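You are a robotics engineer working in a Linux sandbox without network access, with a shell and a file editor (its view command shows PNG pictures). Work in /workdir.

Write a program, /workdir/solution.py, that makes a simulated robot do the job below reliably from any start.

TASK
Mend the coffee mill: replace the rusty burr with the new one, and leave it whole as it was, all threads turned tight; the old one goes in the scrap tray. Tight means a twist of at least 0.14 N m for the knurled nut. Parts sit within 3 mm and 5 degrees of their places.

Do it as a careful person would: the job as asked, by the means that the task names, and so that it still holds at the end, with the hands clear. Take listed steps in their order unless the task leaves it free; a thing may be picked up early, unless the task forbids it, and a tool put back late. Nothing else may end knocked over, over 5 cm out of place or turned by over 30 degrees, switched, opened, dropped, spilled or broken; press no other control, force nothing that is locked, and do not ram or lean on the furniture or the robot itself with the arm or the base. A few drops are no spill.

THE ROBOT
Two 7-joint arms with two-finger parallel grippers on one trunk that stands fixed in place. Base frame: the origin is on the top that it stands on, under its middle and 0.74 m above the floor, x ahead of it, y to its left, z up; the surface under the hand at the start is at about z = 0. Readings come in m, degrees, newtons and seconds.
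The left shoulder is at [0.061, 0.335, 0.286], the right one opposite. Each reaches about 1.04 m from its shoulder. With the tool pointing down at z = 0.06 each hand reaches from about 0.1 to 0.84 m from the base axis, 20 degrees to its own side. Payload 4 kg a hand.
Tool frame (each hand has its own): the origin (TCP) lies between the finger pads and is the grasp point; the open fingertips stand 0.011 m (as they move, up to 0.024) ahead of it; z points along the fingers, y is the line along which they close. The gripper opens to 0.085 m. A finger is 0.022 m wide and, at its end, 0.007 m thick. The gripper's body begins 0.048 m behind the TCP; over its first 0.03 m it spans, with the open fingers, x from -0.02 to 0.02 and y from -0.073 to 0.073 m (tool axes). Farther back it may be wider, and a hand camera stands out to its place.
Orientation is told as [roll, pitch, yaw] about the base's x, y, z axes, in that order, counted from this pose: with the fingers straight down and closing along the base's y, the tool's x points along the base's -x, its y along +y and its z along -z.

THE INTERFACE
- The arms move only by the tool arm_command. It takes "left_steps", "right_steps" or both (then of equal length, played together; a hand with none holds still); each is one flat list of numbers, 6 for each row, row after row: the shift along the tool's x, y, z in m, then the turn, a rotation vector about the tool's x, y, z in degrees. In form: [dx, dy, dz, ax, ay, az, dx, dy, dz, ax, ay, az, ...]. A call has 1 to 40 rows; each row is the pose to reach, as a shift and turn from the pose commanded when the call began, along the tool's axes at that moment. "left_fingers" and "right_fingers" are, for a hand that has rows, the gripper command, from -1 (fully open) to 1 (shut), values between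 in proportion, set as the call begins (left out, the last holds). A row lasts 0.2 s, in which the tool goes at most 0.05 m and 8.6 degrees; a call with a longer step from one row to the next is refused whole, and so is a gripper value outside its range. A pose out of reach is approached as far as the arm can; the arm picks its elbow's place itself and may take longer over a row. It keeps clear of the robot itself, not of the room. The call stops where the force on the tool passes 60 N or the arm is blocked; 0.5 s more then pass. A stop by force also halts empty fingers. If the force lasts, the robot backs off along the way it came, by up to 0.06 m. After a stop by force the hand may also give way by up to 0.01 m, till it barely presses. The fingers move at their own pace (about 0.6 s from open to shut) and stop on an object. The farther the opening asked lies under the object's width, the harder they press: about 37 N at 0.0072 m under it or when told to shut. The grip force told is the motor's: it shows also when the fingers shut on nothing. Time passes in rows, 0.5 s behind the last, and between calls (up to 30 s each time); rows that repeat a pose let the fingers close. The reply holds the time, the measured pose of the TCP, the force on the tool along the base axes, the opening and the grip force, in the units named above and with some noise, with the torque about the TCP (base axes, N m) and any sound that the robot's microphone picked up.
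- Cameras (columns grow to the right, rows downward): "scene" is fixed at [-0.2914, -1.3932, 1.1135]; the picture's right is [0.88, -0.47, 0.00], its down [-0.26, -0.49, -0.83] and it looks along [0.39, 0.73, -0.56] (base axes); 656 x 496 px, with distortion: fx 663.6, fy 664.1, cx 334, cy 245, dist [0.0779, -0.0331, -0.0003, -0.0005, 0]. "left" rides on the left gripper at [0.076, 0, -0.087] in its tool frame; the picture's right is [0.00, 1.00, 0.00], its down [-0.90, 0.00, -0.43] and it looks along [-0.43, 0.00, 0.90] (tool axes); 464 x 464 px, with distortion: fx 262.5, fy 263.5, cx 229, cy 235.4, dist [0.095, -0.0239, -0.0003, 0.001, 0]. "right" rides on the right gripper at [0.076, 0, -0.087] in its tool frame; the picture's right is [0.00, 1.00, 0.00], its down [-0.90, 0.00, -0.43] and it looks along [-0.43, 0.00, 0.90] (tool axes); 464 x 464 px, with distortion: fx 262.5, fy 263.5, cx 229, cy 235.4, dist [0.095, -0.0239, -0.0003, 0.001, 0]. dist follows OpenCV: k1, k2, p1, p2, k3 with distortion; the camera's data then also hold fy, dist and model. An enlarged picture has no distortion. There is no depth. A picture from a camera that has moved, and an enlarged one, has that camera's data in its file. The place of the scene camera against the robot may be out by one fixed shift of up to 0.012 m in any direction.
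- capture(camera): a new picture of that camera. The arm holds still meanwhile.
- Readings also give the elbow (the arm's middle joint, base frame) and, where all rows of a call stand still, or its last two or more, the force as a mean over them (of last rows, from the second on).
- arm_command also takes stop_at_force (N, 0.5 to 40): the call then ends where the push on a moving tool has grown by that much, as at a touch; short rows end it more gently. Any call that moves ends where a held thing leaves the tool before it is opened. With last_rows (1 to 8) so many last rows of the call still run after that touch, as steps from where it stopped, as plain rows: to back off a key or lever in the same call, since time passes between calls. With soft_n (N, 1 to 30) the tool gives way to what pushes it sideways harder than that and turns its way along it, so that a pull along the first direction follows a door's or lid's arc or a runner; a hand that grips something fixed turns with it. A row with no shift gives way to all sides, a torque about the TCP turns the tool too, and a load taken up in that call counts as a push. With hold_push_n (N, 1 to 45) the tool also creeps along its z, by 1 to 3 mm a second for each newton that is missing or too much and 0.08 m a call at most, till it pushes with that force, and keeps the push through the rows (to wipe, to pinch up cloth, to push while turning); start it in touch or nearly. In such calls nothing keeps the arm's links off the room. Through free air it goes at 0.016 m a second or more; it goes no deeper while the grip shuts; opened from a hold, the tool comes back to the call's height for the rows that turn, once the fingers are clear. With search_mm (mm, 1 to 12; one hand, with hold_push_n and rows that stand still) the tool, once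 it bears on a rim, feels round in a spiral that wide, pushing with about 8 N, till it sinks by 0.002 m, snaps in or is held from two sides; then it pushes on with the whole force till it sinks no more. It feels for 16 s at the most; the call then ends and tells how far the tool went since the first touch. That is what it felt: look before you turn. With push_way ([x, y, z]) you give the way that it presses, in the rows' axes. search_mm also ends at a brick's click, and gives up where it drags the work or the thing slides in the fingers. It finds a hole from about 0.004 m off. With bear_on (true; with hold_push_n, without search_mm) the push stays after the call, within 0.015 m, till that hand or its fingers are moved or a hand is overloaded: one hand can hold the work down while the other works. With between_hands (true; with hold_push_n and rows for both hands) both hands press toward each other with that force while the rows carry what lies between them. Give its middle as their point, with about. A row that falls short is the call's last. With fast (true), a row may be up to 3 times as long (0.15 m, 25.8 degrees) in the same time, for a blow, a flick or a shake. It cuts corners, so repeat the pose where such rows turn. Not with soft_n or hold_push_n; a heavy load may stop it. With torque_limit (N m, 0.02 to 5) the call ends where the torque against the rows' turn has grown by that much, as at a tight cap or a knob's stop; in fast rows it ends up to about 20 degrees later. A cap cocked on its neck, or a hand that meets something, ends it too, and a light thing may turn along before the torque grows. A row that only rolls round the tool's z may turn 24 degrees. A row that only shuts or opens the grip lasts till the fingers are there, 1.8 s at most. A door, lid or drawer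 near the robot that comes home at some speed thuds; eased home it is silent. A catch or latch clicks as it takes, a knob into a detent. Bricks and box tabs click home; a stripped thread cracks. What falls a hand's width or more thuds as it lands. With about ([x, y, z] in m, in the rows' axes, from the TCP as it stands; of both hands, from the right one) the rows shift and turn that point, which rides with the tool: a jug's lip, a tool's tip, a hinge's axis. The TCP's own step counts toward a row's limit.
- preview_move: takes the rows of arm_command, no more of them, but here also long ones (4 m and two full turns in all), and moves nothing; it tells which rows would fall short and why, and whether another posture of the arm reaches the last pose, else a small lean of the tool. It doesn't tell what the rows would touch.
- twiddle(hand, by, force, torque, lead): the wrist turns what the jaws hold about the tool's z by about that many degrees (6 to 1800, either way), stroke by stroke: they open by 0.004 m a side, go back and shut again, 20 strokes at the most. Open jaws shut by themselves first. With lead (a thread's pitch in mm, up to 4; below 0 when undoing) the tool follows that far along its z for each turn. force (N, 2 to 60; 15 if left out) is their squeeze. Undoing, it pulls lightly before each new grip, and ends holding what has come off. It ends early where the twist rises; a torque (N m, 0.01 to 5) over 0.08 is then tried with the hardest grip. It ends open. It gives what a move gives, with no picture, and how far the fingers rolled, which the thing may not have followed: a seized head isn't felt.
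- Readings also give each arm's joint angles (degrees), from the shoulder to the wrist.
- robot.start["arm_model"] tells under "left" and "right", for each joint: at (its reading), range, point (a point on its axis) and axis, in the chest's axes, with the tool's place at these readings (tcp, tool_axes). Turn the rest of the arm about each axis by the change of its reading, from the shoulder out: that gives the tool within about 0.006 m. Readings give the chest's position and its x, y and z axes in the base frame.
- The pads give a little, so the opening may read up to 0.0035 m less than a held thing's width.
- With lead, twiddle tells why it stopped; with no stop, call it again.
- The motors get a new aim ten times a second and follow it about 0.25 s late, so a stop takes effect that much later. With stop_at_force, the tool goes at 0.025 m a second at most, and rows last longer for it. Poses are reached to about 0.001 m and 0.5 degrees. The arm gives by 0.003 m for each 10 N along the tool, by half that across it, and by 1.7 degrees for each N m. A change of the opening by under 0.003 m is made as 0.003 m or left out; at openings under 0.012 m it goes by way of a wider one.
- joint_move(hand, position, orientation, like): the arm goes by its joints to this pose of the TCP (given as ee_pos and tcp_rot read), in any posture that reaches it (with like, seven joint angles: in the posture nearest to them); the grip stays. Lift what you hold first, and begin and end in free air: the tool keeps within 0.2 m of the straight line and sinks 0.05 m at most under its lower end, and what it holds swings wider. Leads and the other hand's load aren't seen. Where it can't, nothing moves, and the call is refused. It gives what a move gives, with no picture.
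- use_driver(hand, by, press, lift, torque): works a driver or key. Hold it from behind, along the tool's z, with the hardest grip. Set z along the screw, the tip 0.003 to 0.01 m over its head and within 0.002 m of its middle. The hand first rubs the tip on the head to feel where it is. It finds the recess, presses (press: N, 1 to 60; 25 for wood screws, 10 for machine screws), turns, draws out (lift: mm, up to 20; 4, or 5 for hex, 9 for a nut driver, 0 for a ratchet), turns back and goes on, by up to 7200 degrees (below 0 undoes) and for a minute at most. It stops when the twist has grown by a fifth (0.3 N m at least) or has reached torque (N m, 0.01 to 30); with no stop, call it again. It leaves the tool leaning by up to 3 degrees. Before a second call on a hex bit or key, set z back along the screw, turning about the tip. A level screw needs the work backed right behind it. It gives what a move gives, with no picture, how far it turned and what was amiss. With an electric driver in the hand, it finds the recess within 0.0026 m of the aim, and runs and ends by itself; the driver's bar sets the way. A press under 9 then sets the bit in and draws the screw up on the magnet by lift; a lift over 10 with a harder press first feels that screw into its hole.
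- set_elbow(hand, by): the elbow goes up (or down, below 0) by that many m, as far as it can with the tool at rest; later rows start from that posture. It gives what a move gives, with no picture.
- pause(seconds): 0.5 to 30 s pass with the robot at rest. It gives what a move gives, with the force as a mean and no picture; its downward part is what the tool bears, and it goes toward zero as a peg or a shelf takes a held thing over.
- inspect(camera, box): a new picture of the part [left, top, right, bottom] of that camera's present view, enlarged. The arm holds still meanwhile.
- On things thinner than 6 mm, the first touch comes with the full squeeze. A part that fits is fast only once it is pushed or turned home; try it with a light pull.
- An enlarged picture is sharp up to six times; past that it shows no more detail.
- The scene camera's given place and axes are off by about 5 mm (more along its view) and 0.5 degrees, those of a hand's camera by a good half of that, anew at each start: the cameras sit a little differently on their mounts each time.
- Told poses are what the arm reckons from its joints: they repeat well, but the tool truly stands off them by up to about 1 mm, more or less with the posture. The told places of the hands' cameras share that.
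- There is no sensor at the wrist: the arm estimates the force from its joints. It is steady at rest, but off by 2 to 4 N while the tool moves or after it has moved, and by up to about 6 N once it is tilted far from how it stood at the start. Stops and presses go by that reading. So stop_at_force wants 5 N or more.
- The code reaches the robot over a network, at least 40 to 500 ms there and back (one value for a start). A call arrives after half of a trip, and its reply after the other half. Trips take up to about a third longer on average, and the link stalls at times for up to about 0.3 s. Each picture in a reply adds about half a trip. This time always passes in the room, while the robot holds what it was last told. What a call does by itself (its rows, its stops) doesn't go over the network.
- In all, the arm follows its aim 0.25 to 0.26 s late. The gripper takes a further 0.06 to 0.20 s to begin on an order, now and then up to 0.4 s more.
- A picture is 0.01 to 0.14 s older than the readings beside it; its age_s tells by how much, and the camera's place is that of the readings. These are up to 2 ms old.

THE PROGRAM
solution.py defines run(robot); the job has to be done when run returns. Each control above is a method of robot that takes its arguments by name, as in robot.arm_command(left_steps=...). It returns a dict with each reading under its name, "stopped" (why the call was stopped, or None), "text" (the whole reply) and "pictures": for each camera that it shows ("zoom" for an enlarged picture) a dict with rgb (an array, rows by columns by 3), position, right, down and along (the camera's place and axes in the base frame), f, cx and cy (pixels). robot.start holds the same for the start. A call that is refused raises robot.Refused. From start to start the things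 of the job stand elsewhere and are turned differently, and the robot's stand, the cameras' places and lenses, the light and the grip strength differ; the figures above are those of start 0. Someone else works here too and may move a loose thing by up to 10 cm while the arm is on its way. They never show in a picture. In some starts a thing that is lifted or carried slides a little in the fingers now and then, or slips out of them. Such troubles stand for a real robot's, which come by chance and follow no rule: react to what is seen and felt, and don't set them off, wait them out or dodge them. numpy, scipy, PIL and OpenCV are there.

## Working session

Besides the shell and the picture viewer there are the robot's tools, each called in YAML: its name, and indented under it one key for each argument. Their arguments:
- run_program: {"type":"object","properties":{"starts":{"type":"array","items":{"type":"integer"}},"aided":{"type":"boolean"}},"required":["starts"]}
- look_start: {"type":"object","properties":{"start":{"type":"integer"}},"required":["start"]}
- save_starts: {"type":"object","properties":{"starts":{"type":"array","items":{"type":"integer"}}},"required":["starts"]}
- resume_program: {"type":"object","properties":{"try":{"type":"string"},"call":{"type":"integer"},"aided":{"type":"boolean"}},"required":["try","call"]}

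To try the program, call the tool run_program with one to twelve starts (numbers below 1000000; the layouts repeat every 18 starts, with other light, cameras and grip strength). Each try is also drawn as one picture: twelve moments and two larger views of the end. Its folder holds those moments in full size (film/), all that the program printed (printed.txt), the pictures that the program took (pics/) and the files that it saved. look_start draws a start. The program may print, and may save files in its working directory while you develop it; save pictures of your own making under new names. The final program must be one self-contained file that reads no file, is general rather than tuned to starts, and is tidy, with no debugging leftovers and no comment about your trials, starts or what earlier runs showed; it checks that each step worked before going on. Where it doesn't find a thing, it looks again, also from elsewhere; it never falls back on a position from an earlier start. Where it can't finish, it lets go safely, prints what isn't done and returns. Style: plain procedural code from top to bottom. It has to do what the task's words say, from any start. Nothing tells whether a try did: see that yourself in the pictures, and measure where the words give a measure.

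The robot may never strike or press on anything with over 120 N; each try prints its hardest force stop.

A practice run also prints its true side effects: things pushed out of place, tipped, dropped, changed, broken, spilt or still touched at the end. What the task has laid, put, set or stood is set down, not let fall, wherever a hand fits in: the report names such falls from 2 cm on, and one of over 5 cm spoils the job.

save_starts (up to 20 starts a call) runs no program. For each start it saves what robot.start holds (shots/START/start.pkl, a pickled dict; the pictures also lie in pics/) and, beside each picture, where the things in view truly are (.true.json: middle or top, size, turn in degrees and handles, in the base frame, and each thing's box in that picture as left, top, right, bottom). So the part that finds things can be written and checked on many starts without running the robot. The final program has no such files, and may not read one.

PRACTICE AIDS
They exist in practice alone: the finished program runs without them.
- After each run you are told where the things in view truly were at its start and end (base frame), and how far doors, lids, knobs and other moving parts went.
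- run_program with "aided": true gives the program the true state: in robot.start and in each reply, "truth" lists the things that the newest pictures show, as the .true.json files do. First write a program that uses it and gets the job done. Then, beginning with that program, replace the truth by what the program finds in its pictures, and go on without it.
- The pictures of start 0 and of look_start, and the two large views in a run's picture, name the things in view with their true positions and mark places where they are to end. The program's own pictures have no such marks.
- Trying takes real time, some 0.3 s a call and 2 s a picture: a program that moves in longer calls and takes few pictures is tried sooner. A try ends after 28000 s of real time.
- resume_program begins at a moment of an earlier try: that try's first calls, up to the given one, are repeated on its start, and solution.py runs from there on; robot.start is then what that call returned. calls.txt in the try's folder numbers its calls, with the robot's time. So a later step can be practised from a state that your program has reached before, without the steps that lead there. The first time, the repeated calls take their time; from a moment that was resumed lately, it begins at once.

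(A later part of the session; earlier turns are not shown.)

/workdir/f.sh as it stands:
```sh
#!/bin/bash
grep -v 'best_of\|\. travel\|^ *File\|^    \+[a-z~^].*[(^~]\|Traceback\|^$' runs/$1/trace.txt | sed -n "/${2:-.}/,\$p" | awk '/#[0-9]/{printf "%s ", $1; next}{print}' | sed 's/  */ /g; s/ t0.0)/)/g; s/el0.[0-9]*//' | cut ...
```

```bash
cd /workdir && ls && wc -l src/*.py && cat build.sh && ./f.sh 058_start65 "put_back_nut" 60 | cut -c1-220 | head -120
```

```text
body.py
build.sh
cal.py
data.py
dv.py
ed.py
f.sh
geo.py
lib_dev.py
mont.py
my
pics
runs
shots
solution.py
src
start0
t1.py
t10.py
t11.py
t12.py
t13.py
t14.py
t15.py
t16.py
t17.py
t18.py
t19.py
t2.py
t20.py
t21.py
t22.py
t23.py
t24.py
t25.py
t26.py
t27.py
t3.py
t4.py
t5.py
t6.py
t7.py
t8.py
t9.py
tr.sh
   30 src/a_head.py
  231 src/b_motion.py
  186 src/c_vision.py
  201 src/d_things.py
  223 src/e_room.py
  226 src/f_look.py
  275 src/g_steps.py
  185 src/h_fallen.py
  160 src/k_job.py
  144 src/z_dev.py
 1861 total
#!/bin/bash
# ./build.sh | ./build.sh final | ./build.sh 'RESUME=(run,call,lambda S:S[k:])'
cd /workdir
if [ "$1" = final ]; then cat src/[a-y]_*.py > solution.py; else cat src/[a-z]_*.py > solution.py; 
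python - "$1" <<'PY'
import sys,os
a=sys.argv[1]
if os.path.isfile(a): a=open(a).read()
s=open('solution.py').read(); open('solution.py','w').write(s.replace('#RESUME_HERE',a))
PY
fi
python -c "import ast;ast.parse(open('solution.py').read())" && wc -l solution.py
STATE 264 ('put_back_nut', ())
> put_back_nut []
 > grasp [nut [arr arr]]
#96 #97 . closer_look [left nut P(488.8,560.0,0.0 y-120.0)] -> [P(488.7,559.7,0.0 y-120.0) 0.6961] | true 490,560 z[0.0, 0.018] y36.0 t0
#98 . closer_look [left nut P(488.7,559.7,0.0 y-120.0)] -> [P(489.7,559.5,0.0 y-120.0) 0.9045] | true 490,560 z[0.0, 0.018] y36.0 t0
 . lower [T(489.7,559.5,26.0 y-160 l0.0)] -> 0.0002 t=435.5 l T(489.1,560.0,26.2 y-160 l0.1) F[-0.3, -0.1, 0.4] o0.0455 g0.0  
 < grasp -> None t=436.7 l T(489.0,560.0,25.8 y-160 l0.1) F[-0.2, -0.1, 0.4] o0.0273 g38.3  
#99 . check_hold [] -> True | true 490,561 z[0.039, 0.057] y35.0 t0
 > put_on [0 0.2022]
 . carry [P(642.2,431.5,251.0 y-118.2)] -> True t=442.3 l T(642.7,432.0,276.0 y-158 l0.2) F[1.6, -1.5, -2.8] o0.0267 g38.8  
#100 . closer_look [left mill P(642.2,431.5,0.0 y-36.5)] -> [P(642.3,432.3,0.0 y-36.5) 0.6957] | true 643,433 z[0.0, 0.206] y144.0 t0
#101 . check_hold [] -> True | true 644,433 z[0.246, 0.264] y37.0 t1
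<run_path>.Lost: nut
 ! lower Lost('nut')
 ! put_on Lost('nut')
 ! put_back_nut Lost('nut')
SLIP nut P(644.3,432.5,212.7 y-118.0 t0.5) t=445.4 l T(642.8,431.5,243.0 y-158 l0.9) F[1.6, -1.1, 5.5] o0.0 g28.9  stopped in row 3 (left hand): the force on the tool changed by as much as was asked; 
STATE 283 ('find_again', ('nut',))
> is_on_spindle [nut]
#102 #103 #104 #105 #106 #107 #108 . closer_look [left mill P(642.3,432.3,0.0 y-36.5)] -> [P(641.6,432.1,0.0 y-36.4) 0.6370] | true 643,433 z[0.0, 0.206] y144.0 t0
< is_on_spindle -> True t=468.2 l T(649.5,387.7,339.9 y-80 l0.1) F[1.1, -0.4, -0.4] o0.0853 g0.1  
STATE 295 ('put_back_nut', ())
> put_back_nut []
 > grasp [nut [arr arr]]
#109 #110 . closer_look [left mill P(641.6,432.1,0.0 y-36.4)] -> [P(641.4,431.5,0.0 y-36.3) 0.6136] | true 643,433 z[0.0, 0.206] y144.0 t0
#111 #112 . closer_look [left mill P(641.6,432.1,0.0 y52.7)] -> [P(641.5,431.7,0.0 y-36.3) 0.6204] | true 643,433 z[0.0, 0.206] y144.0 t0
#113 . closer_look [left nut P(641.7,431.7,202.1 y-117.9)] -> [P(642.2,432.4,202.1 y-117.9) 0.8190] | true 643,433 z[0.202, 0.22] y33.0 t0
#114 . closer_look [left mill P(641.5,431.7,0.0 y-36.3)] -> [P(642.0,431.4,0.0 y-36.4) 0.5475] | true 643,433 z[0.0, 0.206] y144.0 t0
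#115 #116 . closer_look [left mill P(641.5,431.7,0.0 y52.7)] -> [P(642.0,431.4,0.0 y-36.4) 0.5729] | true 643,433 z[0.0, 0.206] y144.0 t0
#117 . closer_look [left mill P(663.5,431.7,0.0 y35.9)] -> [P(663.1,432.1,0.0 y-53.5) 0.1943] | true 643,433 z[0.0, 0.206] y144.0 t0
#118 . closer_look [left mill P(643.5,459.7,0.0 y29.5)] -> [P(643.9,462.5,0.0 y-61.3) 0.1829] | true 643,433 z[0.0, 0.206] y144.0 t0
#119 . closer_look [left mill P(615.5,431.7,0.0 y29.5)] -> [P(617.0,424.3,0.0 y-14.4) 0.1854] | true 643,433 z[0.0, 0.206] y144.0 t0
#120 . closer_look [left nut P(642.6,432.1,202.1 y-117.9)] -> [P(642.6,432.1,202.1 y-117.9) 0.8581] | true 643,433 z[0.202, 0.22] y33.0 t0
 . lower [T(642.6,432.1,228.1 y-168 l0.0)] -> -0.0001 t=485.7 l T(642.9,432.3,228.0 y-168 l0.2) F[1.2, -0.2, 1.1] o0.0464 g0.1  
 < grasp -> None t=486.9 l T(643.0,432.2,228.4 y-168 l0.2) F[1.1, -0.4, 1.1] o0.0275 g38.6  
<run_path>.Lost: nut
 ! put_back_nut Lost('nut')
SLIP nut P(644.0,432.6,235.3 y-118.0 t0.6) t=488.3 l T(643.7,432.5,261.3 y-168 l0.6) F[0.3, 0.1, -0.3] o0.0 g31.4  stopped in row 3 (left hand): the held thing left the tool; the commanded pose is now
STATE 317 ('find_again', ('nut',))
> is_on_spindle [nut]
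#121 #122 #123 #124 #125 #126 #127 . closer_look [left mill P(642.0,431.4,0.0 y-36.4)] -> [P(641.4,431.0,0.0 y-37.1) 0.5928] | true 643,432 z[0.0, 0.206] y143.0 t0
#128 #129 . closer_look [left mill P(642.0,431.4,0.0 y52.7)] -> [P(641.4,431.1,0.0 y-37.1) 0.5811] | true 643,432 z[0.0, 0.206] y143.0 t0
#130 . closer_look [left mill P(502.0,303.4,0.0 y42.2)] -> [P(501.6,303.0,0.0 y-48.4) 0.4315] | true 643,432 z[0.0, 0.206] y143.0 t0
#131 . closer_look [left mill P(550.0,427.4,0.0 y52.7)] -> [P(553.7,426.8,0.0 y-40.4) 0.1898] | true 643,432 z[0.0, 0.206] y143.0 t0
#132 . closer_look [left mill P(606.0,383.4,0.0 y50.6)] -> [P(604.9,383.5,0.0 y-40.1) 0.1994] | true 643,432 z[0.0, 0.206] y143.0 t0
< is_on_spindle -> True t=509.7 l T(648.8,387.4,339.6 y-81 l0.1) F[-0.4, -1.2, -0.5] o0.0847 g0.1  
STATE 333 ('put_back_nut', ())
> put_back_nut []
 > grasp [nut [arr arr]]
#133 #134 . closer_look [left mill P(641.4,431.0,0.0 y-37.1)] -> [P(641.9,431.0,0.0 y-37.2) 0.6832] | true 643,432 z[0.0, 0.206] y143.0 t0
#135 . closer_look [left nut P(642.1,431.0,201.9 y-118.0)] -> [P(642.2,431.2,201.9 y-118.0) 0.8564] | true 643,432 z[0.202, 0.22] y23.0 t0
#136 . closer_look [left mill P(641.9,431.0,0.0 y-37.2)] -> [P(642.0,431.0,0.0 y-37.2) 0.6331] | true 643,432 z[0.0, 0.206] y143.0 t0
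#137 . closer_look [left nut P(642.3,431.2,201.9 y-118.0)] -> [P(642.3,431.1,201.9 y-118.0) 0.8475] | true 643,432 z[0.202, 0.22] y23.0 t0
 . lower [T(642.3,431.1,227.9 y-168 l0.0)] -> -0.0006 t=525.5 l T(642.0,431.5,227.3 y-168 l0.2) F[0.3, -1.0, 0.0] o0.0461 g0.0  
 < grasp -> None t=526.5 l T(642.1,431.1,227.4 y-168 l0.2) F[0.9, -1.6, 0.2] o0.0273 g38.9  
#138 . check_hold [] -> True | true 642,432 z[0.202, 0.22] y27.0 t1
<run_path>.Lost: nut
 ! put_back_nut Lost('nut')
SLIP nut P(645.5,432.2,269.1 y-118.2 t1.9) t=529.3 l T(643.2,431.6,300.6 y-168 l1.6) F[2.0, -1.0, -4.0] o0.0 g31.6  stopped in row 2 (left hand): the held thing left the tool; the commanded pose is no
STATE 350 ('find_again', ('nut',))
```

```bash
cd /workdir && cat src/a_head.py src/b_motion.py
```

```text
"""Mend the coffee mill: nut, crank and hopper off, burrs swapped, all put back and the nut turned tight."""
from collections import Counter
from types import SimpleNamespace

import cv2
import numpy as np
from scipy import ndimage, sparse, spatial
from scipy.sparse.csgraph import dijkstra
from scipy.spatial.transform import Rotation

# ---------------------------------------------------------------- the robot (m, degrees)

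HANDS = ("left", "right")
SHOULDER = {"left": np.array([0.061, 0.335, 0.286]), "right": np.array([0.061, -0.335, 0.286])}
UPPER_ARM, FOREARM, WRIST_TO_TCP = 0.421, 0.314, 0.309
FULL_OPENING, FINGERTIP = 0.085, 0.024
FINGERS_DOWN = np.diag([-1.0, 1.0, -1.0])
ORIGIN, UP = np.zeros(3), np.array([0.0, 0.0, 1.0])
TRAVEL_Z, LOOK_Z = 0.38, 0.34
EASY, TIGHTEST = 0.03, -0.012       # margins of room round the hand
TRIES, SETBACKS = 5, 3


class Unfinished(Exception):
    """A step could not be done."""


class Lost(Exception):
    """The named thing has left the fingers, or is not where it was."""


# ---------------------------------------------------------------- poses
# A pose is a pair of place and axes. Most of these functions also take whole arrays of poses.

def length(vectors):
    return np.linalg.norm(vectors, axis=-1)


def turned(rotvec):
    rotvec = np.array(rotvec, float)
    return Rotation.from_rotvec(rotvec.reshape(-1, 3), degrees=True).as_matrix().reshape(rotvec.shape + (3,))


def rotvec_of(matrix):
    return Rotation.from_matrix(matrix).as_rotvec(degrees=True)


def heading(angle):
    return np.stack([np.cos(np.radians(angle)), np.sin(np.radians(angle)), 0.0 * angle], -1)


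def wrapped(angle, period=360.0):
    return (angle + period / 2) % period - period / 2


def at(place, z):
    return np.array([place[0], place[1], z])


def apart(place, other):
    return length((place - other)[..., :2])


def upright(place, yaw):
    return np.array(place, float), turned(np.multiply.outer(yaw, UP))


def yaw_of(thing):
    return np.degrees(np.arctan2(thing[1][..., 1, 0], thing[1][..., 0, 0]))


def tilt_of(thing):
    """The angle between a pose's z and the vertical, whichever way it points."""
    return np.degrees(np.arccos(np.minimum(np.abs(thing[1][..., 2, 2]), 1)))


def angle_between(one, other):
    return np.degrees(np.arccos(np.clip((np.sum(one[1] * other[1], (-2, -1)) - 1) / 2, -1, 1)))


def joined(frame, inner):
    """A pose told in a frame, as seen from outside of that frame."""
    return frame[0] + (frame[1] @ inner[0][..., None])[..., 0], frame[1] @ inner[1]


def inverse(frame):
    return -frame[1].T @ frame[0], frame[1].T


def spun(thing, angle):
    return joined(thing, upright(ORIGIN, angle))


def raised(thing, height):
    return thing[0] + height * UP, thing[1]


def backed(tool, distance):
    return tool[0] - distance * tool[1][..., 2], tool[1]


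def stacked(poses):
    return np.array([place for place, _ in poses]), np.array([axes for _, axes in poses])


def azimuth(hand, place):
    return np.degrees(np.arctan2(place[..., 1] - SHOULDER[hand][1], place[..., 0] - SHOULDER[hand][0]))


def tool_axes(yaw, lean=ORIGIN):
    """Fingers down, turned by yaw about the vertical and then leant by a level rotation vector."""
    return turned(lean) @ turned(np.multiply.outer(yaw, UP)) @ FINGERS_DOWN


def yaw_and_lean(axes):
    pivot = np.cross(-UP, axes[..., 2])
    lean = pivot * (np.degrees(np.arctan2(length(pivot), -axes[..., 2, 2])) / (length(pivot) + 1e-9))[..., None]
    level = turned(-lean) @ axes
    return np.degrees(np.arctan2(-level[..., 1, 0], -level[..., 0, 0])), lean


def wrist_turn(hand, place, axes):
    """The tool's yaw against the arm's plane: 180 has the camera outside, 0 and 360 are past the wrist's end."""
    return (yaw_and_lean(axes)[0] - azimuth(hand, place - WRIST_TO_TCP * axes[..., 2])) % 360


def arm_points(hand, place, axes):
    """Elbow and wrist of the arm with its elbow up."""
    shoulder, wrist = SHOULDER[hand], place - WRIST_TO_TCP * axes[..., 2]
    span = length(wrist - shoulder)[..., None]
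    along = (wrist - shoulder) / span
    across = UP - along * along[..., 2:]
    foot = np.clip((UPPER_ARM ** 2 - FOREARM ** 2 + span ** 2) / (2 * span), 0, UPPER_ARM)
    return shoulder + foot * along + np.sqrt(UPPER_ARM ** 2 - foot ** 2) * across / length(across)[..., None], wrist


def overreach(hand, place, axes):
    """How far (m) a pose lies outside of what the arm reaches with ease; below 0 inside."""
    elbow, wrist = arm_points(hand, place, axes)
    span = length(wrist - SHOULDER[hand])
    bend = np.degrees(np.arccos(np.clip(np.sum((wrist - elbow) * axes[..., 2], -1) / length(wrist - elbow), -1, 1)))
    return np.max([span - 0.710, 0.265 - span, 0.17 - apart(wrist, SHOULDER[hand]), (bend - 108) * 0.004], 0)


def eased(hand, place, axes):
    """The same axes, leant from or to the shoulder just as far as the place asks for."""
    leant = turned(np.outer(sorted(range(-30, 51, 2), key=abs), heading(azimuth(hand, place) - 90))) @ axes
    return leant[np.maximum(overreach(hand, place, leant), 0).argmin()]


def above(hand, tool):
    """A pose high above a tool pose, leaning little, so that the camera sees what is below."""
    yaw, lean = yaw_and_lean(tool[1])
    place = at(tool[0], LOOK_Z)
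    return place, eased(hand, place, tool_axes(yaw, lean * min(1, 16 / (length(lean) + 1e-9))))


def coordinates(hand, tool):
    """Place, yaw and lean of a tool pose in one row; between two such rows the wrist stays within its range."""
    yaw, lean = yaw_and_lean(tool[1])
    middle = azimuth(hand, tool[0] - WRIST_TO_TCP * tool[1][:, 2]) + 180
    return np.r_[tool[0], middle + wrapped(yaw - middle), lean]


def tool_at(rows):
    return rows[..., :3], tool_axes(rows[..., 3], rows[..., 4:])


def path_between(hand, start, goal, step=0.045, turn=8.0):
    """Poses on a straight line."""
    first, last = coordinates(hand, start), coordinates(hand, goal)
    rows = np.linspace(first, last, 21)
    sweep = 20 * angle_between(tool_at(rows[:-1]), tool_at(rows[1:])).max()
    count = int(max(length(goal[0] - start[0]) / step, sweep / turn)) + 1
    return [tool_at(row) for row in np.linspace(first, last, count + 1)[1:]]


# ---------------------------------------------------------------- moves

def pose(job, hand):
    turn = Rotation.from_euler("xyz", job.reply[hand + "_tcp_rot"], degrees=True).as_matrix()
    return np.array(job.reply[hand + "_ee_pos"]), turn @ FINGERS_DOWN


def opening(job):
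    return job.reply[job.hand + "_opening"]


def held_pose(job):
    return joined(pose(job, job.hand), inverse(job.grip))


def outcome(job):
    """Why the last move stopped early, or None. Raises Lost if the fingers have lost their part."""
    name = job.held
    if name and (opening(job) < 0.002 or "left the tool" in str(job.reply["stopped"])):
        job.things[name], job.held = held_pose(job), None
        raise Lost(name)
    return job.reply["stopped"]


def play(job, hand, path, gap=None, **options):
    """Take the hand through a list of poses. Returns why the robot stopped early, or None."""
    if gap is not None:
        options[hand + "_fingers"] = float(np.clip(1 - 2 * gap / FULL_OPENING, -1, 1))
    for first in range(0, len(path), 40):
        place, axes = pose(job, hand)
        rows = [np.r_[(aim[0] - place) @ axes, rotvec_of(axes.T @ aim[1])] for aim in path[first:first + 40]]
        job.reply = job.robot.arm_command(**{hand + "_steps": np.ravel(rows).tolist()}, **options)
        if job.reply["stopped"]:
            break
    return outcome(job)


def move(job, hand, place, axes=None, step=0.045, turn=8.0, wait=0, rest=0, **options):
    """A straight move, with rows at rest before (for the fingers) and after it."""
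    start = pose(job, hand)
    path = path_between(hand, start, (place, start[1] if axes is None else axes), step, turn)
    return play(job, hand, [start] * wait + path + path[-1:] * rest, **options)


def swing(job, hand, place, axes):
    """Through free air by the joints, ending with the elbow up and the arm in one upright plane."""
    elbow, wrist = arm_points(hand, place, axes)
    bearing = azimuth(hand, wrist)
    slopes = [np.degrees(np.arctan2(link @ heading(bearing), link[2]))
              for link in (elbow - SHOULDER[hand], wrist - elbow, axes[:, 2])]
    mirror = 1 if hand == "right" else -1
    joints = [mirror * bearing, slopes[0], 0, slopes[1] - slopes[0], 0, (slopes[2] - slopes[1]) % 360,
              mirror * (wrist_turn(hand, place, axes) - 180)]
    angles = Rotation.from_matrix(axes @ FINGERS_DOWN).as_euler("xyz", degrees=True)
    try:
        job.reply = job.robot.joint_move(hand=hand, position=place.tolist(), orientation=angles.tolist(),
                                         like=[float(joint) for joint in joints])
    except job.robot.Refused:
        return move(job, hand, place, axes)
    return outcome(job)


def go_over(job, hand, place, axes, height):
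    """Up, across above everything, and down to the pose. Returns why the robot stopped early, or None."""
    start, start_axes = pose(job, hand)
    stopped = None
    if start[2] < height - 0.01:
        stopped = move(job, hand, at(start, height), eased(hand, at(start, height), start_axes))
    high = at(place, max(place[2], height))
    stopped = stopped or swing(job, hand, high, eased(hand, high, axes))
    if place[2] < height:
        stopped = stopped or move(job, hand, place, axes)
    return stopped


def has_arrived(job, hand, place, stopped):
    return not stopped and length(pose(job, hand)[0] - place) < 0.02


def travel(job, hand, place, axes, height=TRAVEL_Z):
    """Take the empty hand to a pose, with a second try if it falls short."""
    if not any(has_arrived(job, hand, place, go_over(job, hand, place, axes, height + more)) for more in (0, 0.08)):
        raise Unfinished(f"the {hand} hand did not get to {np.round(place, 3)}")
```

```bash
cd /workdir && cat src/c_vision.py src/d_things.py
```

```text
# ---------------------------------------------------------------- pictures

def view_of(picture, mount):
    """A picture with its camera's data; mount is the camera's own shift and turn from its told pose."""
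    axes = np.array([picture["right"], picture["down"], picture["along"]], float).T
    return SimpleNamespace(
        rgb=np.asarray(picture["rgb"], np.float32), position=np.array(picture["position"], float),
        axes=Rotation.from_matrix(axes).as_matrix(), focal=np.array([picture["f"], picture.get("fy", picture["f"])]),
        middle=np.array([picture["cx"], picture["cy"]]) - 0.5, bend=np.array(picture.get("dist", [0.0] * 5), float),
        mount=mount)


def seen_from(frame, view):
    """The same view, told in another frame."""
    position, axes = joined(inverse(frame), (view.position, view.axes))
    return SimpleNamespace(**{**vars(view), "position": position, "axes": axes})


def camera_pose(view):
    """The camera's place and axes, put right by what is known of its mount."""
    return view.position + view.axes @ view.mount[:3], view.axes @ turned(view.mount[3:])


def pixels(view, points):
    place, axes = camera_pose(view)
    local = (points - place) @ axes
    x, y = np.moveaxis(np.clip(local[..., :2] / np.maximum(local[..., 2:], 1e-3), -1.3, 1.3), -1, 0)
    k1, k2, p1, p2 = view.bend[:4]
    square = x * x + y * y
    stretch = 1 + k1 * square + k2 * square ** 2
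    bent = np.stack([x * stretch + 2 * p1 * x * y + p2 * (square + 2 * x * x),
                     y * stretch + 2 * p2 * x * y + p1 * (square + 2 * y * y)], -1)
    return bent * view.focal + view.middle


def sampled(image, spots):
    """The image at a 2-d array of pixel positions, zero outside of it."""
    return cv2.remap(image, np.ascontiguousarray(spots, np.float32), None, cv2.INTER_LINEAR)


def blurred(image, sigma):
    return cv2.GaussianBlur(image, (0, 0), sigma)


def level_grid(middle, reach, cell, z):
    """Points of a level square, indexed by x and then y."""
    steps = np.arange(-round(reach / cell), round(reach / cell) + 1) * cell
    x, y = np.meshgrid(middle[0] + steps, middle[1] + steps, indexing="ij")
    return np.stack([x, y, np.full_like(x, z)], -1)


def tints(view):
    """How green and how red each pixel is, whatever the brightness."""
    red, green, blue = np.moveaxis(np.log(blurred(view.rgb, 0.8) + 12), -1, 0)
    return green - (red + blue) / 2, red - green


def bare_table(view):
    """Mask of the pixels that show the table's smooth green top."""
    greenness = tints(view)[0]
    smooth = np.log(blurred(view.rgb, 0.9) + 25)
    slope = np.hypot(*np.gradient(smooth, axis=(0, 1))).max(-1)
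    likely = (greenness > 0.05) & (slope < 0.02)
    if likely.mean() < 0.02:
        return np.zeros(likely.shape, np.float32)
    usual = np.median(greenness[likely])
    mask = (greenness > 0.62 * usual) & (greenness < 1.75 * usual) & (slope < 0.022 + 2 * np.median(slope[likely]))
    patches = ndimage.label(cv2.morphologyEx(mask.astype(np.uint8), cv2.MORPH_OPEN, np.ones((7, 7))))[0]
    return ((np.bincount(patches.ravel()) > 500)[patches] & (patches > 0)).astype(np.float32)


# ---------------------------------------------------------------- finding a shape by its edges
# A shape is an array of edge points: x, y, z, the edge's direction, and the side from which it shows.

ALWAYS, NEAR_SIDE, FAR_SIDE = 0, 1, -1


def ring(radius, z, count, shows=ALWAYS, x=0.0, y=0.0):
    angles = np.arange(count) * 2 * np.pi / count
    cos, sin, zero = np.cos(angles), np.sin(angles), np.zeros(count)
    return np.c_[x + radius * cos, y + radius * sin, z + zero, -sin, cos, zero, shows + zero]


def line(start, end, count, shows=ALWAYS):
    way = np.subtract(end, start)
    shares = 0.06 + 0.88 * (np.arange(count)[:, None] + 0.5) / count
    return np.c_[start + shares * way, np.tile(way / np.linalg.norm(way), (count, 1)), np.full(count, shows)]


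def oblong(half_x, half_y, z, count, shows=ALWAYS):
    corners = [(half_x, half_y, z), (-half_x, half_y, z), (-half_x, -half_y, z), (half_x, -half_y, z)]
    return np.vstack([line(corners[index - 1], corners[index], count, shows) for index in range(4)])


def placed(shape, thing):
    return np.c_[thing[0] + shape[:, :3] @ thing[1].T, shape[:, 3:6] @ thing[1].T, shape[:, 6]]


def matches(view, shape, symmetry, middle, reach, cell, count):
    """The upright poses around a place at which a shape's edges match the picture best."""
    radius = np.linalg.norm(shape[:, :2], axis=1).max()
    yaws = np.arange(0, max(symmetry, 0.1), min(np.degrees(1.5 * cell / radius), 10))
    margin = int(radius / cell) + 2
    size = 2 * round(reach / cell) + 1
    depth = np.linalg.norm(view.position - middle)
    image = blurred(view.rgb, max(0.3, 0.4 * cell * view.focal[0] / depth))
    inside = cv2.erode(np.ones(image.shape[:2], np.float32), np.ones((9, 9)), borderValue=0)
    maps = np.zeros((len(yaws), size, size), np.float32)
    heights = np.round(shape[:, 2] / (2 * cell))
    for height in np.unique(heights):
        level = shape[heights == height]
        z = level[:, 2].mean()
        spots = pixels(view, level_grid(middle, (size // 2 + margin) * cell, cell, middle[2] + z))
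        slope_x, slope_y = np.gradient(sampled(image, spots), axis=(0, 1))
        flow = ((slope_x + 1j * slope_y) ** 2).sum(-1) * (sampled(inside, spots) > 0.99)
        flow /= np.abs(flow) + 60
        real, imaginary = blurred(flow.real.copy(), 0.7), blurred(flow.imag.copy(), 0.7)
        for index, yaw in enumerate(yaws):
            turn = np.exp(1j * np.radians(yaw))
            offsets = (level[:, 0] + 1j * level[:, 1]) * turn / cell
            ways = ((level[:, 3] + 1j * level[:, 4]) * turn) ** 2
            for offset, way in zip(offsets, ways.astype(np.complex64)):
                x, y = margin + round(offset.real), margin + round(offset.imag)
                maps[index] -= way.real * real[x:x + size, y:y + size] + way.imag * imaginary[x:x + size, y:y + size]
    best = maps.max(0)
    peaks = np.argwhere(best == ndimage.maximum_filter(best, 9))
    peaks = peaks[np.argsort(-best[tuple(peaks.T)])[:count]]
    return [upright(middle + np.r_[peak - len(best) // 2, 0] * cell, yaws[maps[:, peak[0], peak[1]].argmax()])
            for peak in peaks]


def edge_offsets(view, shape, thing, window):
    """For each point of a placed shape: where it is, the way across its edge, how far off the picture's edge
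    lies that way, and how distinct that edge is (0 to 1)."""
    edges = placed(shape, thing)
    facing = np.sum(np.cross(edges[:, 3:6], thing[1][:, 2]) * (view.position - edges[:, :3]), axis=1)
    points, ways = np.hsplit(edges[edges[:, 6] * facing >= 0, :6], 2)
    sights = points - camera_pose(view)[0]
    across = np.cross(sights, ways)
    across /= np.linalg.norm(across, axis=1, keepdims=True)
    pixel = np.median(sights @ view.axes[:, 2]) / view.focal[0]
    step = max(window / 12, pixel / 2)
    steps = np.arange(-int(window / step) - 2, int(window / step) + 3) * step
    probes = points[:, None] + steps[:, None] * across[:, None]
    image = blurred(view.rgb, max(0.7, 0.8 * step / pixel))
    spots = [pixels(view, probes + slide * pixel * ways[:, None]) for slide in (-2, 0, 2)]
    slopes = np.linalg.norm(np.gradient(np.mean([sampled(image, spot) for spot in spots], 0), axis=1), axis=-1)
    slopes *= max(1, pixel / step)
    is_peak = (slopes[:, 1:-1] >= slopes[:, :-2]) & (slopes[:, 1:-1] > slopes[:, 2:])
    rating = np.sqrt(slopes[:, 1:-1]) * is_peak * np.exp(-0.7 * (steps[1:-1] / window) ** 2)
    peak = rating.argmax(1) + 1
    before, top, after = (slopes[np.arange(len(peak)), peak + shift] for shift in (-1, 0, 1))
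    offsets = steps[peak] + step * np.clip((after - before) / (2 * np.maximum(2 * top - before - after, 1e-6)), -1, 1)
    seen = ((spots[1] > 3) & (spots[1] < np.array(view.rgb.shape[1::-1]) - 4)).all((1, 2)) & is_peak.any(1)
    return points, across, offsets, np.clip((top - 2) / 6, 0, 1) * seen


def fitted(views, shape, thing, slack, windows, mount_slack=None):
    """Move a shape onto the pictures' edges. slack tells how far it may be off (3 shifts in m, 3 turns in
    degrees); with mount_slack the camera's mount is fitted as well. Returns the pose and the share of edges found."""
    free_mount = mount_slack is not None
    stiffness = 0.001 / np.r_[slack, mount_slack if free_mount else np.ones(6)]
    change, start, mount = np.zeros(12), thing, views[0].mount
    for window in np.repeat(windows, 2):
        rows, offsets, weights = [], [], []
        for view in views:
            points, across, offset, weight = edge_offsets(view, shape, thing, window)
            place, axes = camera_pose(view)
            camera = -np.c_[across @ axes, np.radians(np.cross(points - place, across)) @ axes] * free_mount
            rows.append(np.c_[across, np.radians(np.cross(points - thing[0], across)), camera])
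            offsets.append(offset)
            weights.append(weight)
        rows, offsets, weights = np.vstack(rows), np.concatenate(offsets), np.concatenate(weights)
        step = np.zeros(12)
        for scale in (1.0, 0.6, 0.4, 0.3):
            trust = weights / (1 + ((offsets - rows @ step) / (scale * window)) ** 2) ** 2
            step = np.linalg.solve(rows.T * trust @ rows + np.diag(stiffness ** 2),
                                   rows.T * trust @ offsets - stiffness ** 2 * change)
        change += step
        thing = start[0] + change[:3], turned(change[3:6]) @ start[1]
        if free_mount:
            for view in views:
                view.mount = mount + change[6:]
    return thing, np.mean(weights * (np.abs(offsets - rows @ step) < 0.4 * windows[-1]))


# ---------------------------------------------------------------- the things
# A thing's frame stands in the middle of its foot. It is found by its edges and looks the same after a turn by
# symmetry (0: round). Its columns (x, y, radius, top) enclose it; from above it covers a radius around x = middle.
# Of a part, seat and entry are the heights of its foot on the mill when home and where it begins to go on;
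# grips are the tool's possible poses in its frame, and width is what the fingers then read.

def grips_at(point, depth, leans, spins):
    """Tool poses with a point so far ahead of the TCP, at all these leans and turns about the part's z."""
    return stacked([joined(upright(ORIGIN, spin), backed((np.array(point), tool_axes(0, lean)), depth))
                    for lean in leans for spin in spins])


def body(profile, x=0.0):
    """Rings round a turned body whose profile is told as radius and height."""
    return np.vstack([ring(radius, z, 12, ALWAYS, x) for radius, z in profile])


ALL_ROUND = range(0, 360, 10)
SPINDLE_TOP, PLATE, TRAY_FLOOR = 0.206, 0.113, 0.004
THREAD_PITCH, THREAD_TURNS, NUT_CORNERS, TIGHT = 0.001, 6.2, 12, 0.14
SPINDLE = np.vstack([ring(0.002, SPINDLE_TOP, 24), ring(0.003, SPINDLE_TOP - 0.001, 24, FAR_SIDE)])
SCREWS = np.vstack([ring(0.0029, 0.1157, 8, ALWAYS, x, y) for x in (-0.0496, 0.0496) for y in (-0.0496, 0.0496)])
BURR_PROFILE = [(0.022, 0.0), (0.022, 0.002), (0.0116, 0.0235), (0.0095, 0.0245), (0.0095, 0.0677), (0.0068, 0.0803)]
NUT_PROFILE = [(0.0141, 0.0), (0.0141, 0.0115), (0.0119, 0.012), (0.0085, 0.015), (0.0045, 0.017), (0.0005, 0.0175)]
HOPPER_PROFILE = [(0.0272, 0.0), (0.0272, 0.018), (0.04, 0.036), (0.047, 0.048), (0.051, 0.062)]
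KNOB_PROFILE = [(0.0066, 0.005), (0.0058, 0.013), (0.0122, 0.0245), (0.0122, 0.034), (0.009, 0.038)]
KNOB_X = 0.087

MILL = SimpleNamespace(
    edges=np.vstack([oblong(0.0631, 0.0631, 0.112, 14), SCREWS]), symmetry=90, radius=0.097,
    columns=[(0, 0, 0.075, PLATE), (0, 0, 0.015, SPINDLE_TOP)]
    + [(x, y, 0.032, PLATE) for x in (-0.046, 0.046) for y in (-0.046, 0.046)])
TRAY = SimpleNamespace(
    edges=oblong(0.0617, 0.0541, 0.028, 14), symmetry=180, radius=0.08,
    columns=[(0, 0, 0.056, TRAY_FLOOR)] + [(x, y, 0.004, z) for x, y, z in oblong(0.06, 0.052, 0.028, 5)[:, :3]])
NUT = SimpleNamespace(
    edges=np.vstack([ring(0.0116, 0.012, 24), ring(0.0138, 0.011, 40, FAR_SIDE), ring(0.0138, 0.0, 40, NEAR_SIDE)]),
    symmetry=0, hull=body(NUT_PROFILE), columns=[(0, 0, 0.014, 0.018)], middle=0.0, radius=0.014,
    seat=0.196, entry=SPINDLE_TOP, grips=grips_at((0, 0, 0.002), FINGERTIP, [ORIGIN], ALL_ROUND), width=0.0278)
CRANK = SimpleNamespace(
    edges=np.vstack([oblong(0.0118, 0.0118, 0.0118, 8), oblong(0.0063, 0.0063, 0.0118, 6),
                     oblong(0.0118, 0.0118, 0.0, 6, NEAR_SIDE)]
                    + [line((0.014, y, 0.0045), (0.07, y, 0.0045), 16) for y in (-0.0087, 0.0087)]),
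    hull=np.vstack([oblong(0.012, 0.012, z, 4) for z in (0, 0.012)]
                   + [line((0.01, 0, 0), (0.08, 0, 0), 5), body([(0.009, 0)] + KNOB_PROFILE, KNOB_X)]),
    columns=[(0, 0, 0.017, 0.012), (0.03, 0, 0.015, 0.005), (0.06, 0, 0.015, 0.005), (KNOB_X, 0, 0.012, 0.038)],
    symmetry=360, middle=0.043, radius=0.056, seat=0.183, entry=0.1935,
    grips=grips_at((0, 0, 0.002), FINGERTIP, [ORIGIN], (0, 180)), width=0.024)
HOPPER = SimpleNamespace(
    edges=np.vstack([ring(0.0509, 0.061, 56), ring(0.0488, 0.0625, 24), ring(0.0237, 0.0275, 28),
                     ring(0.0152, 0.0275, 20)]),
    symmetry=0, hull=body(HOPPER_PROFILE), columns=[(0, 0, 0.052, 0.063)], middle=0.0, radius=0.052,
    seat=PLATE, entry=0.122, grips=grips_at((0, -0.0507, 0.0725), 0, [(11.5, 0, 0)], ALL_ROUND), width=0.005)
BURR = SimpleNamespace(
    edges=np.vstack([ring(0.0035, 0.0803, 24), oblong(0.0059, 0.0059, 0.0803, 8), ring(0.0095, 0.0677, 20),
                     ring(0.0116, 0.0235, 20, NEAR_SIDE), ring(0.022, 0.0006, 40)]),
    symmetry=90, hull=body(BURR_PROFILE), columns=[(0, 0, 0.022, 0.024), (0, 0, 0.01, 0.082)], middle=0.0, radius=0.022,
    seat=PLATE, entry=SPINDLE_TOP,
    grips=grips_at((0, 0, 0.065), 0, [(0, pitch, 0) for pitch in range(-24, 33, 4)], ALL_ROUND), width=0.0188)
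KINDS = {"mill": MILL, "tray": TRAY, "nut": NUT, "crank": CRANK, "hopper": HOPPER, "rusty burr": BURR, "new burr": BURR}


# ---------------------------------------------------------------- how a part that has fallen may lie
# Each such rest counts as a kind of thing with a level frame of its own. righted is the pose in which it is let go
# when it is turned over; from there it settles the right way up, or into the next rest on the way to that.

def thinned(hull):
    """Some points of a hull, spread evenly over it."""
    return hull[np.unique(np.round(hull[:, :3] / 0.02), True, axis=0)[1], :3]


def tipped(hull, rotvec):
    """The pose in which a hull, turned by a rotation vector, touches the table with its middle above the origin."""
    points = hull[:, :3] @ turned(rotvec).T
    return -at((points.min(0) + points.max(0)) / 2, points[:, 2].min()), turned(rotvec)


def flanks(profile, side, x=0.0):
    """The two outlines of a turned body that lie toward a side and away from it."""
    corners = [np.array([(x, 0, z) + sign * radius * np.array(side) for radius, z in profile]) for sign in (-1, 1)]
    return np.vstack([line(one, other, int(length(other - one) / 0.0018))
                      for row in corners for one, other in zip(row, row[1:])])


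def fingertips_low(tool, gap):
    """The height of the fingertips' lowest corner."""
    return tool[0][2] + FINGERTIP * tool[1][2, 2] - np.abs(tool[1][2, :2]) @ (0.011, gap / 2 + 0.007)


def grips_off_the_table(holds, width):
    """Tool poses from pairs of a point between the fingertips and the tool's axes, raised clear of the table."""
    grips = [backed(hold, FINGERTIP - 0.012) for hold in holds]
    return stacked([raised(grip, max(0.002 - fingertips_low(grip, width + 0.012), 0)) for grip in grips])


def rest_of(part, tipping, edges, holds, width, righting, leans=range(-56, 57, 8), yaw=0, symmetry=360):
    """A part tipped by a rotation vector. Its edges and the points to hold are told in its own frame; the tool,
    at a yaw, may lean about the line along which it closes."""
    frame = tipped(part.hull, tipping)
    hull, edges = placed(part.hull, frame), placed(np.vstack(edges), frame)
    edges = edges[(edges[:, 6] == ALWAYS) | (edges[:, 6] * np.cross(edges[:, 3:6], frame[1][:, 2])[:, 2] > 0.3)]
    edges[:, 6] = ALWAYS
    axes = [tool_axes(yaw + half, lean * heading(yaw + 90)) @ turned((side, 0, 0))
            for half in (0, 180) for lean in leans for side in (0, -16, 16)]
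    return SimpleNamespace(
        edges=edges, symmetry=symmetry, hull=hull, columns=[(x, y, 0.004, z) for x, y, z in thinned(hull)],
        middle=0.0, radius=length(hull[:, :2]).max(), width=width, righted=tipped(hull, righting),
        grips=grips_off_the_table([(frame[0] + frame[1] @ hold, tool) for hold in holds for tool in axes], width))


def cornered(part, *holds):
    """An upright part with steeply leaning grips, at points and yaws, that serve to get it out of a tight corner."""
    holds = [(np.array(point), tool_axes(yaw) @ turned((0, pitch, 0)))
             for point, yaws in holds for yaw in yaws for pitch in range(-48, 49, 12)]
    return SimpleNamespace(**{**vars(part), "grips": grips_off_the_table(holds, part.width)})


def crank_on_its_side(side):
    corners = [(x, side * 0.0118, z) for x, z in ((-0.0118, 0), (0.0118, 0), (0.0118, 0.0118), (-0.0118, 0.0118))]
    edges = [line(corners[index - 1], corners[index], 6) for index in range(4)]
    edges += [flanks(KNOB_PROFILE, (1, 0, 0), KNOB_X)]
    edges += [line((0.013, side * 0.0087, z), (0.08, side * 0.0087, z), 14) for z in (0, 0.0045)]
    return rest_of(CRANK, (side * 82, 1.4, -side * 1.6), edges, [(KNOB_X, 0, 0.029)], 0.024, (-side * 64, 0, 0), yaw=90)


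LYING_BURR = rest_of(
    BURR, (0, 100.4, 0),
    [flanks(BURR_PROFILE[:5], (0, 1, 0)), line((-0.006, -0.006, 0.082), (-0.006, 0.006, 0.082), 5),
     ring(0.022, 0, 40, NEAR_SIDE), ring(0.011, 0.024, 20, NEAR_SIDE), ring(0.0095, 0.0695, 20, NEAR_SIDE)],
    [(0, 0, z) for z in (0.052, 0.038, 0.064)], BURR.width, (0, -88, 0))
RESTS = {
    "nut": [
        rest_of(NUT, (0, 90, 0),
                [flanks(NUT_PROFILE, (0, 1, 0))] + [ring(0.0141, z, 32, NEAR_SIDE) for z in (0, 0.0115)],
                [(0, 0, 0.008)], NUT.width, (0, -66, 0)),
        rest_of(NUT, (0, 180, 0), [ring(0.0141, 0, 32), ring(0.0032, 0, 32)],
                [(0, 0, 0.006)], NUT.width, (0, -90, 0), symmetry=0)],
    "crank": [
        crank_on_its_side(1), crank_on_its_side(-1),
        rest_of(CRANK, (0, -163.5, 0), [oblong(0.0118, 0.0118, 0, 6), oblong(0.0075, 0.0075, 0, 3)]
                + [line((0.014, y, 0), (0.085, y, 0), 16) for y in (-0.0087, 0.0087)]
                + [arc[arc[:, 0] > KNOB_X]
                   for arc in (ring(0.0087, 0, 20, x=0.0891), ring(0.0121, 0.028, 32, x=KNOB_X))],
                [(x, 0, 0.002) for x in (0.05, 0.065)], 0.0174, (56, 0, 0))],
    "hopper": [
        rest_of(HOPPER, (0, 65.5, 0),
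                [flanks(HOPPER_PROFILE[:2], (0, 1, 0)), ring(0.0505, 0.06, 56), ring(0.0272, 0, 48, NEAR_SIDE)],
                [(0, 0, 0.011)], 0.056, (0, -48, 0), (-12, -6, 0)),
        rest_of(HOPPER, (0, 180, 0), [ring(0.0509, 0.06, 48), ring(0.0272, 0, 32), ring(0.015, 0, 24)],
                [(0, 0, 0.012)], 0.056, (0, -108, 0), (40, 48, 56), symmetry=0)],
    "rusty burr": [LYING_BURR],
    "new burr": [LYING_BURR],
}
CORNERED = {
    "nut": cornered(NUT, ((0, 0, 0.006), ALL_ROUND)),
    "crank": cornered(CRANK, ((0, 0, 0.006), (0, 180)), ((KNOB_X, 0, 0.029), ALL_ROUND)),
    **dict.fromkeys(("rusty burr", "new burr"), cornered(BURR, ((0, 0, 0.06), ALL_ROUND))),
}
LOST = SimpleNamespace(columns=[(0, 0, 0.08, 0.0)])


def shape_of(job, name):
    """A thing's edges; those of the mill and its burr depend on what else is on it."""
    if name == "new burr" and {name, "hopper"} <= job.mounted:
        return BURR.edges[BURR.edges[:, 2] > 0.06]
    if name != "mill":
        return job.kinds[name].edges
    if "nut" not in job.mounted:
        return np.vstack([MILL.edges, SPINDLE])
    return np.vstack([MILL.edges] + [placed(part.edges, upright(part.seat * UP, 0)) for part in (HOPPER, NUT)])


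def is_upright(job, name):
    return job.kinds[name] is KINDS[name]


def seat_of(job, name):
    """The pose that a part has on the whole mill."""
    return joined(job.things["mill"], upright(KINDS[name].seat * UP, job.crank_turn))


def turned_least(job, name, kind, thing):
    """Of the level poses that look the same as this one, that nearest to how the thing was turned before."""
    former = yaw_of(job.things[name])
    return upright(thing[0], former + (wrapped(yaw_of(thing) - former, kind.symmetry) if kind.symmetry else 0))


def note_loss(job, name, place):
    """Keep that a part is somewhere about a place."""
    job.kinds[name], job.things[name] = LOST, upright(at(place, 0), yaw_of(job.things[name]))
    job.mounted.discard(name)
    job.done.discard(name)


def note_pose(job, name, thing):
    """Keep a thing's new pose; what is on the mill goes along with it."""
    if name == "mill":
        change = joined(thing, inverse(job.things["mill"]))
        job.things.update({part: joined(change, job.things[part]) for part in job.mounted & set(job.things)})
    job.things[name] = thing
```

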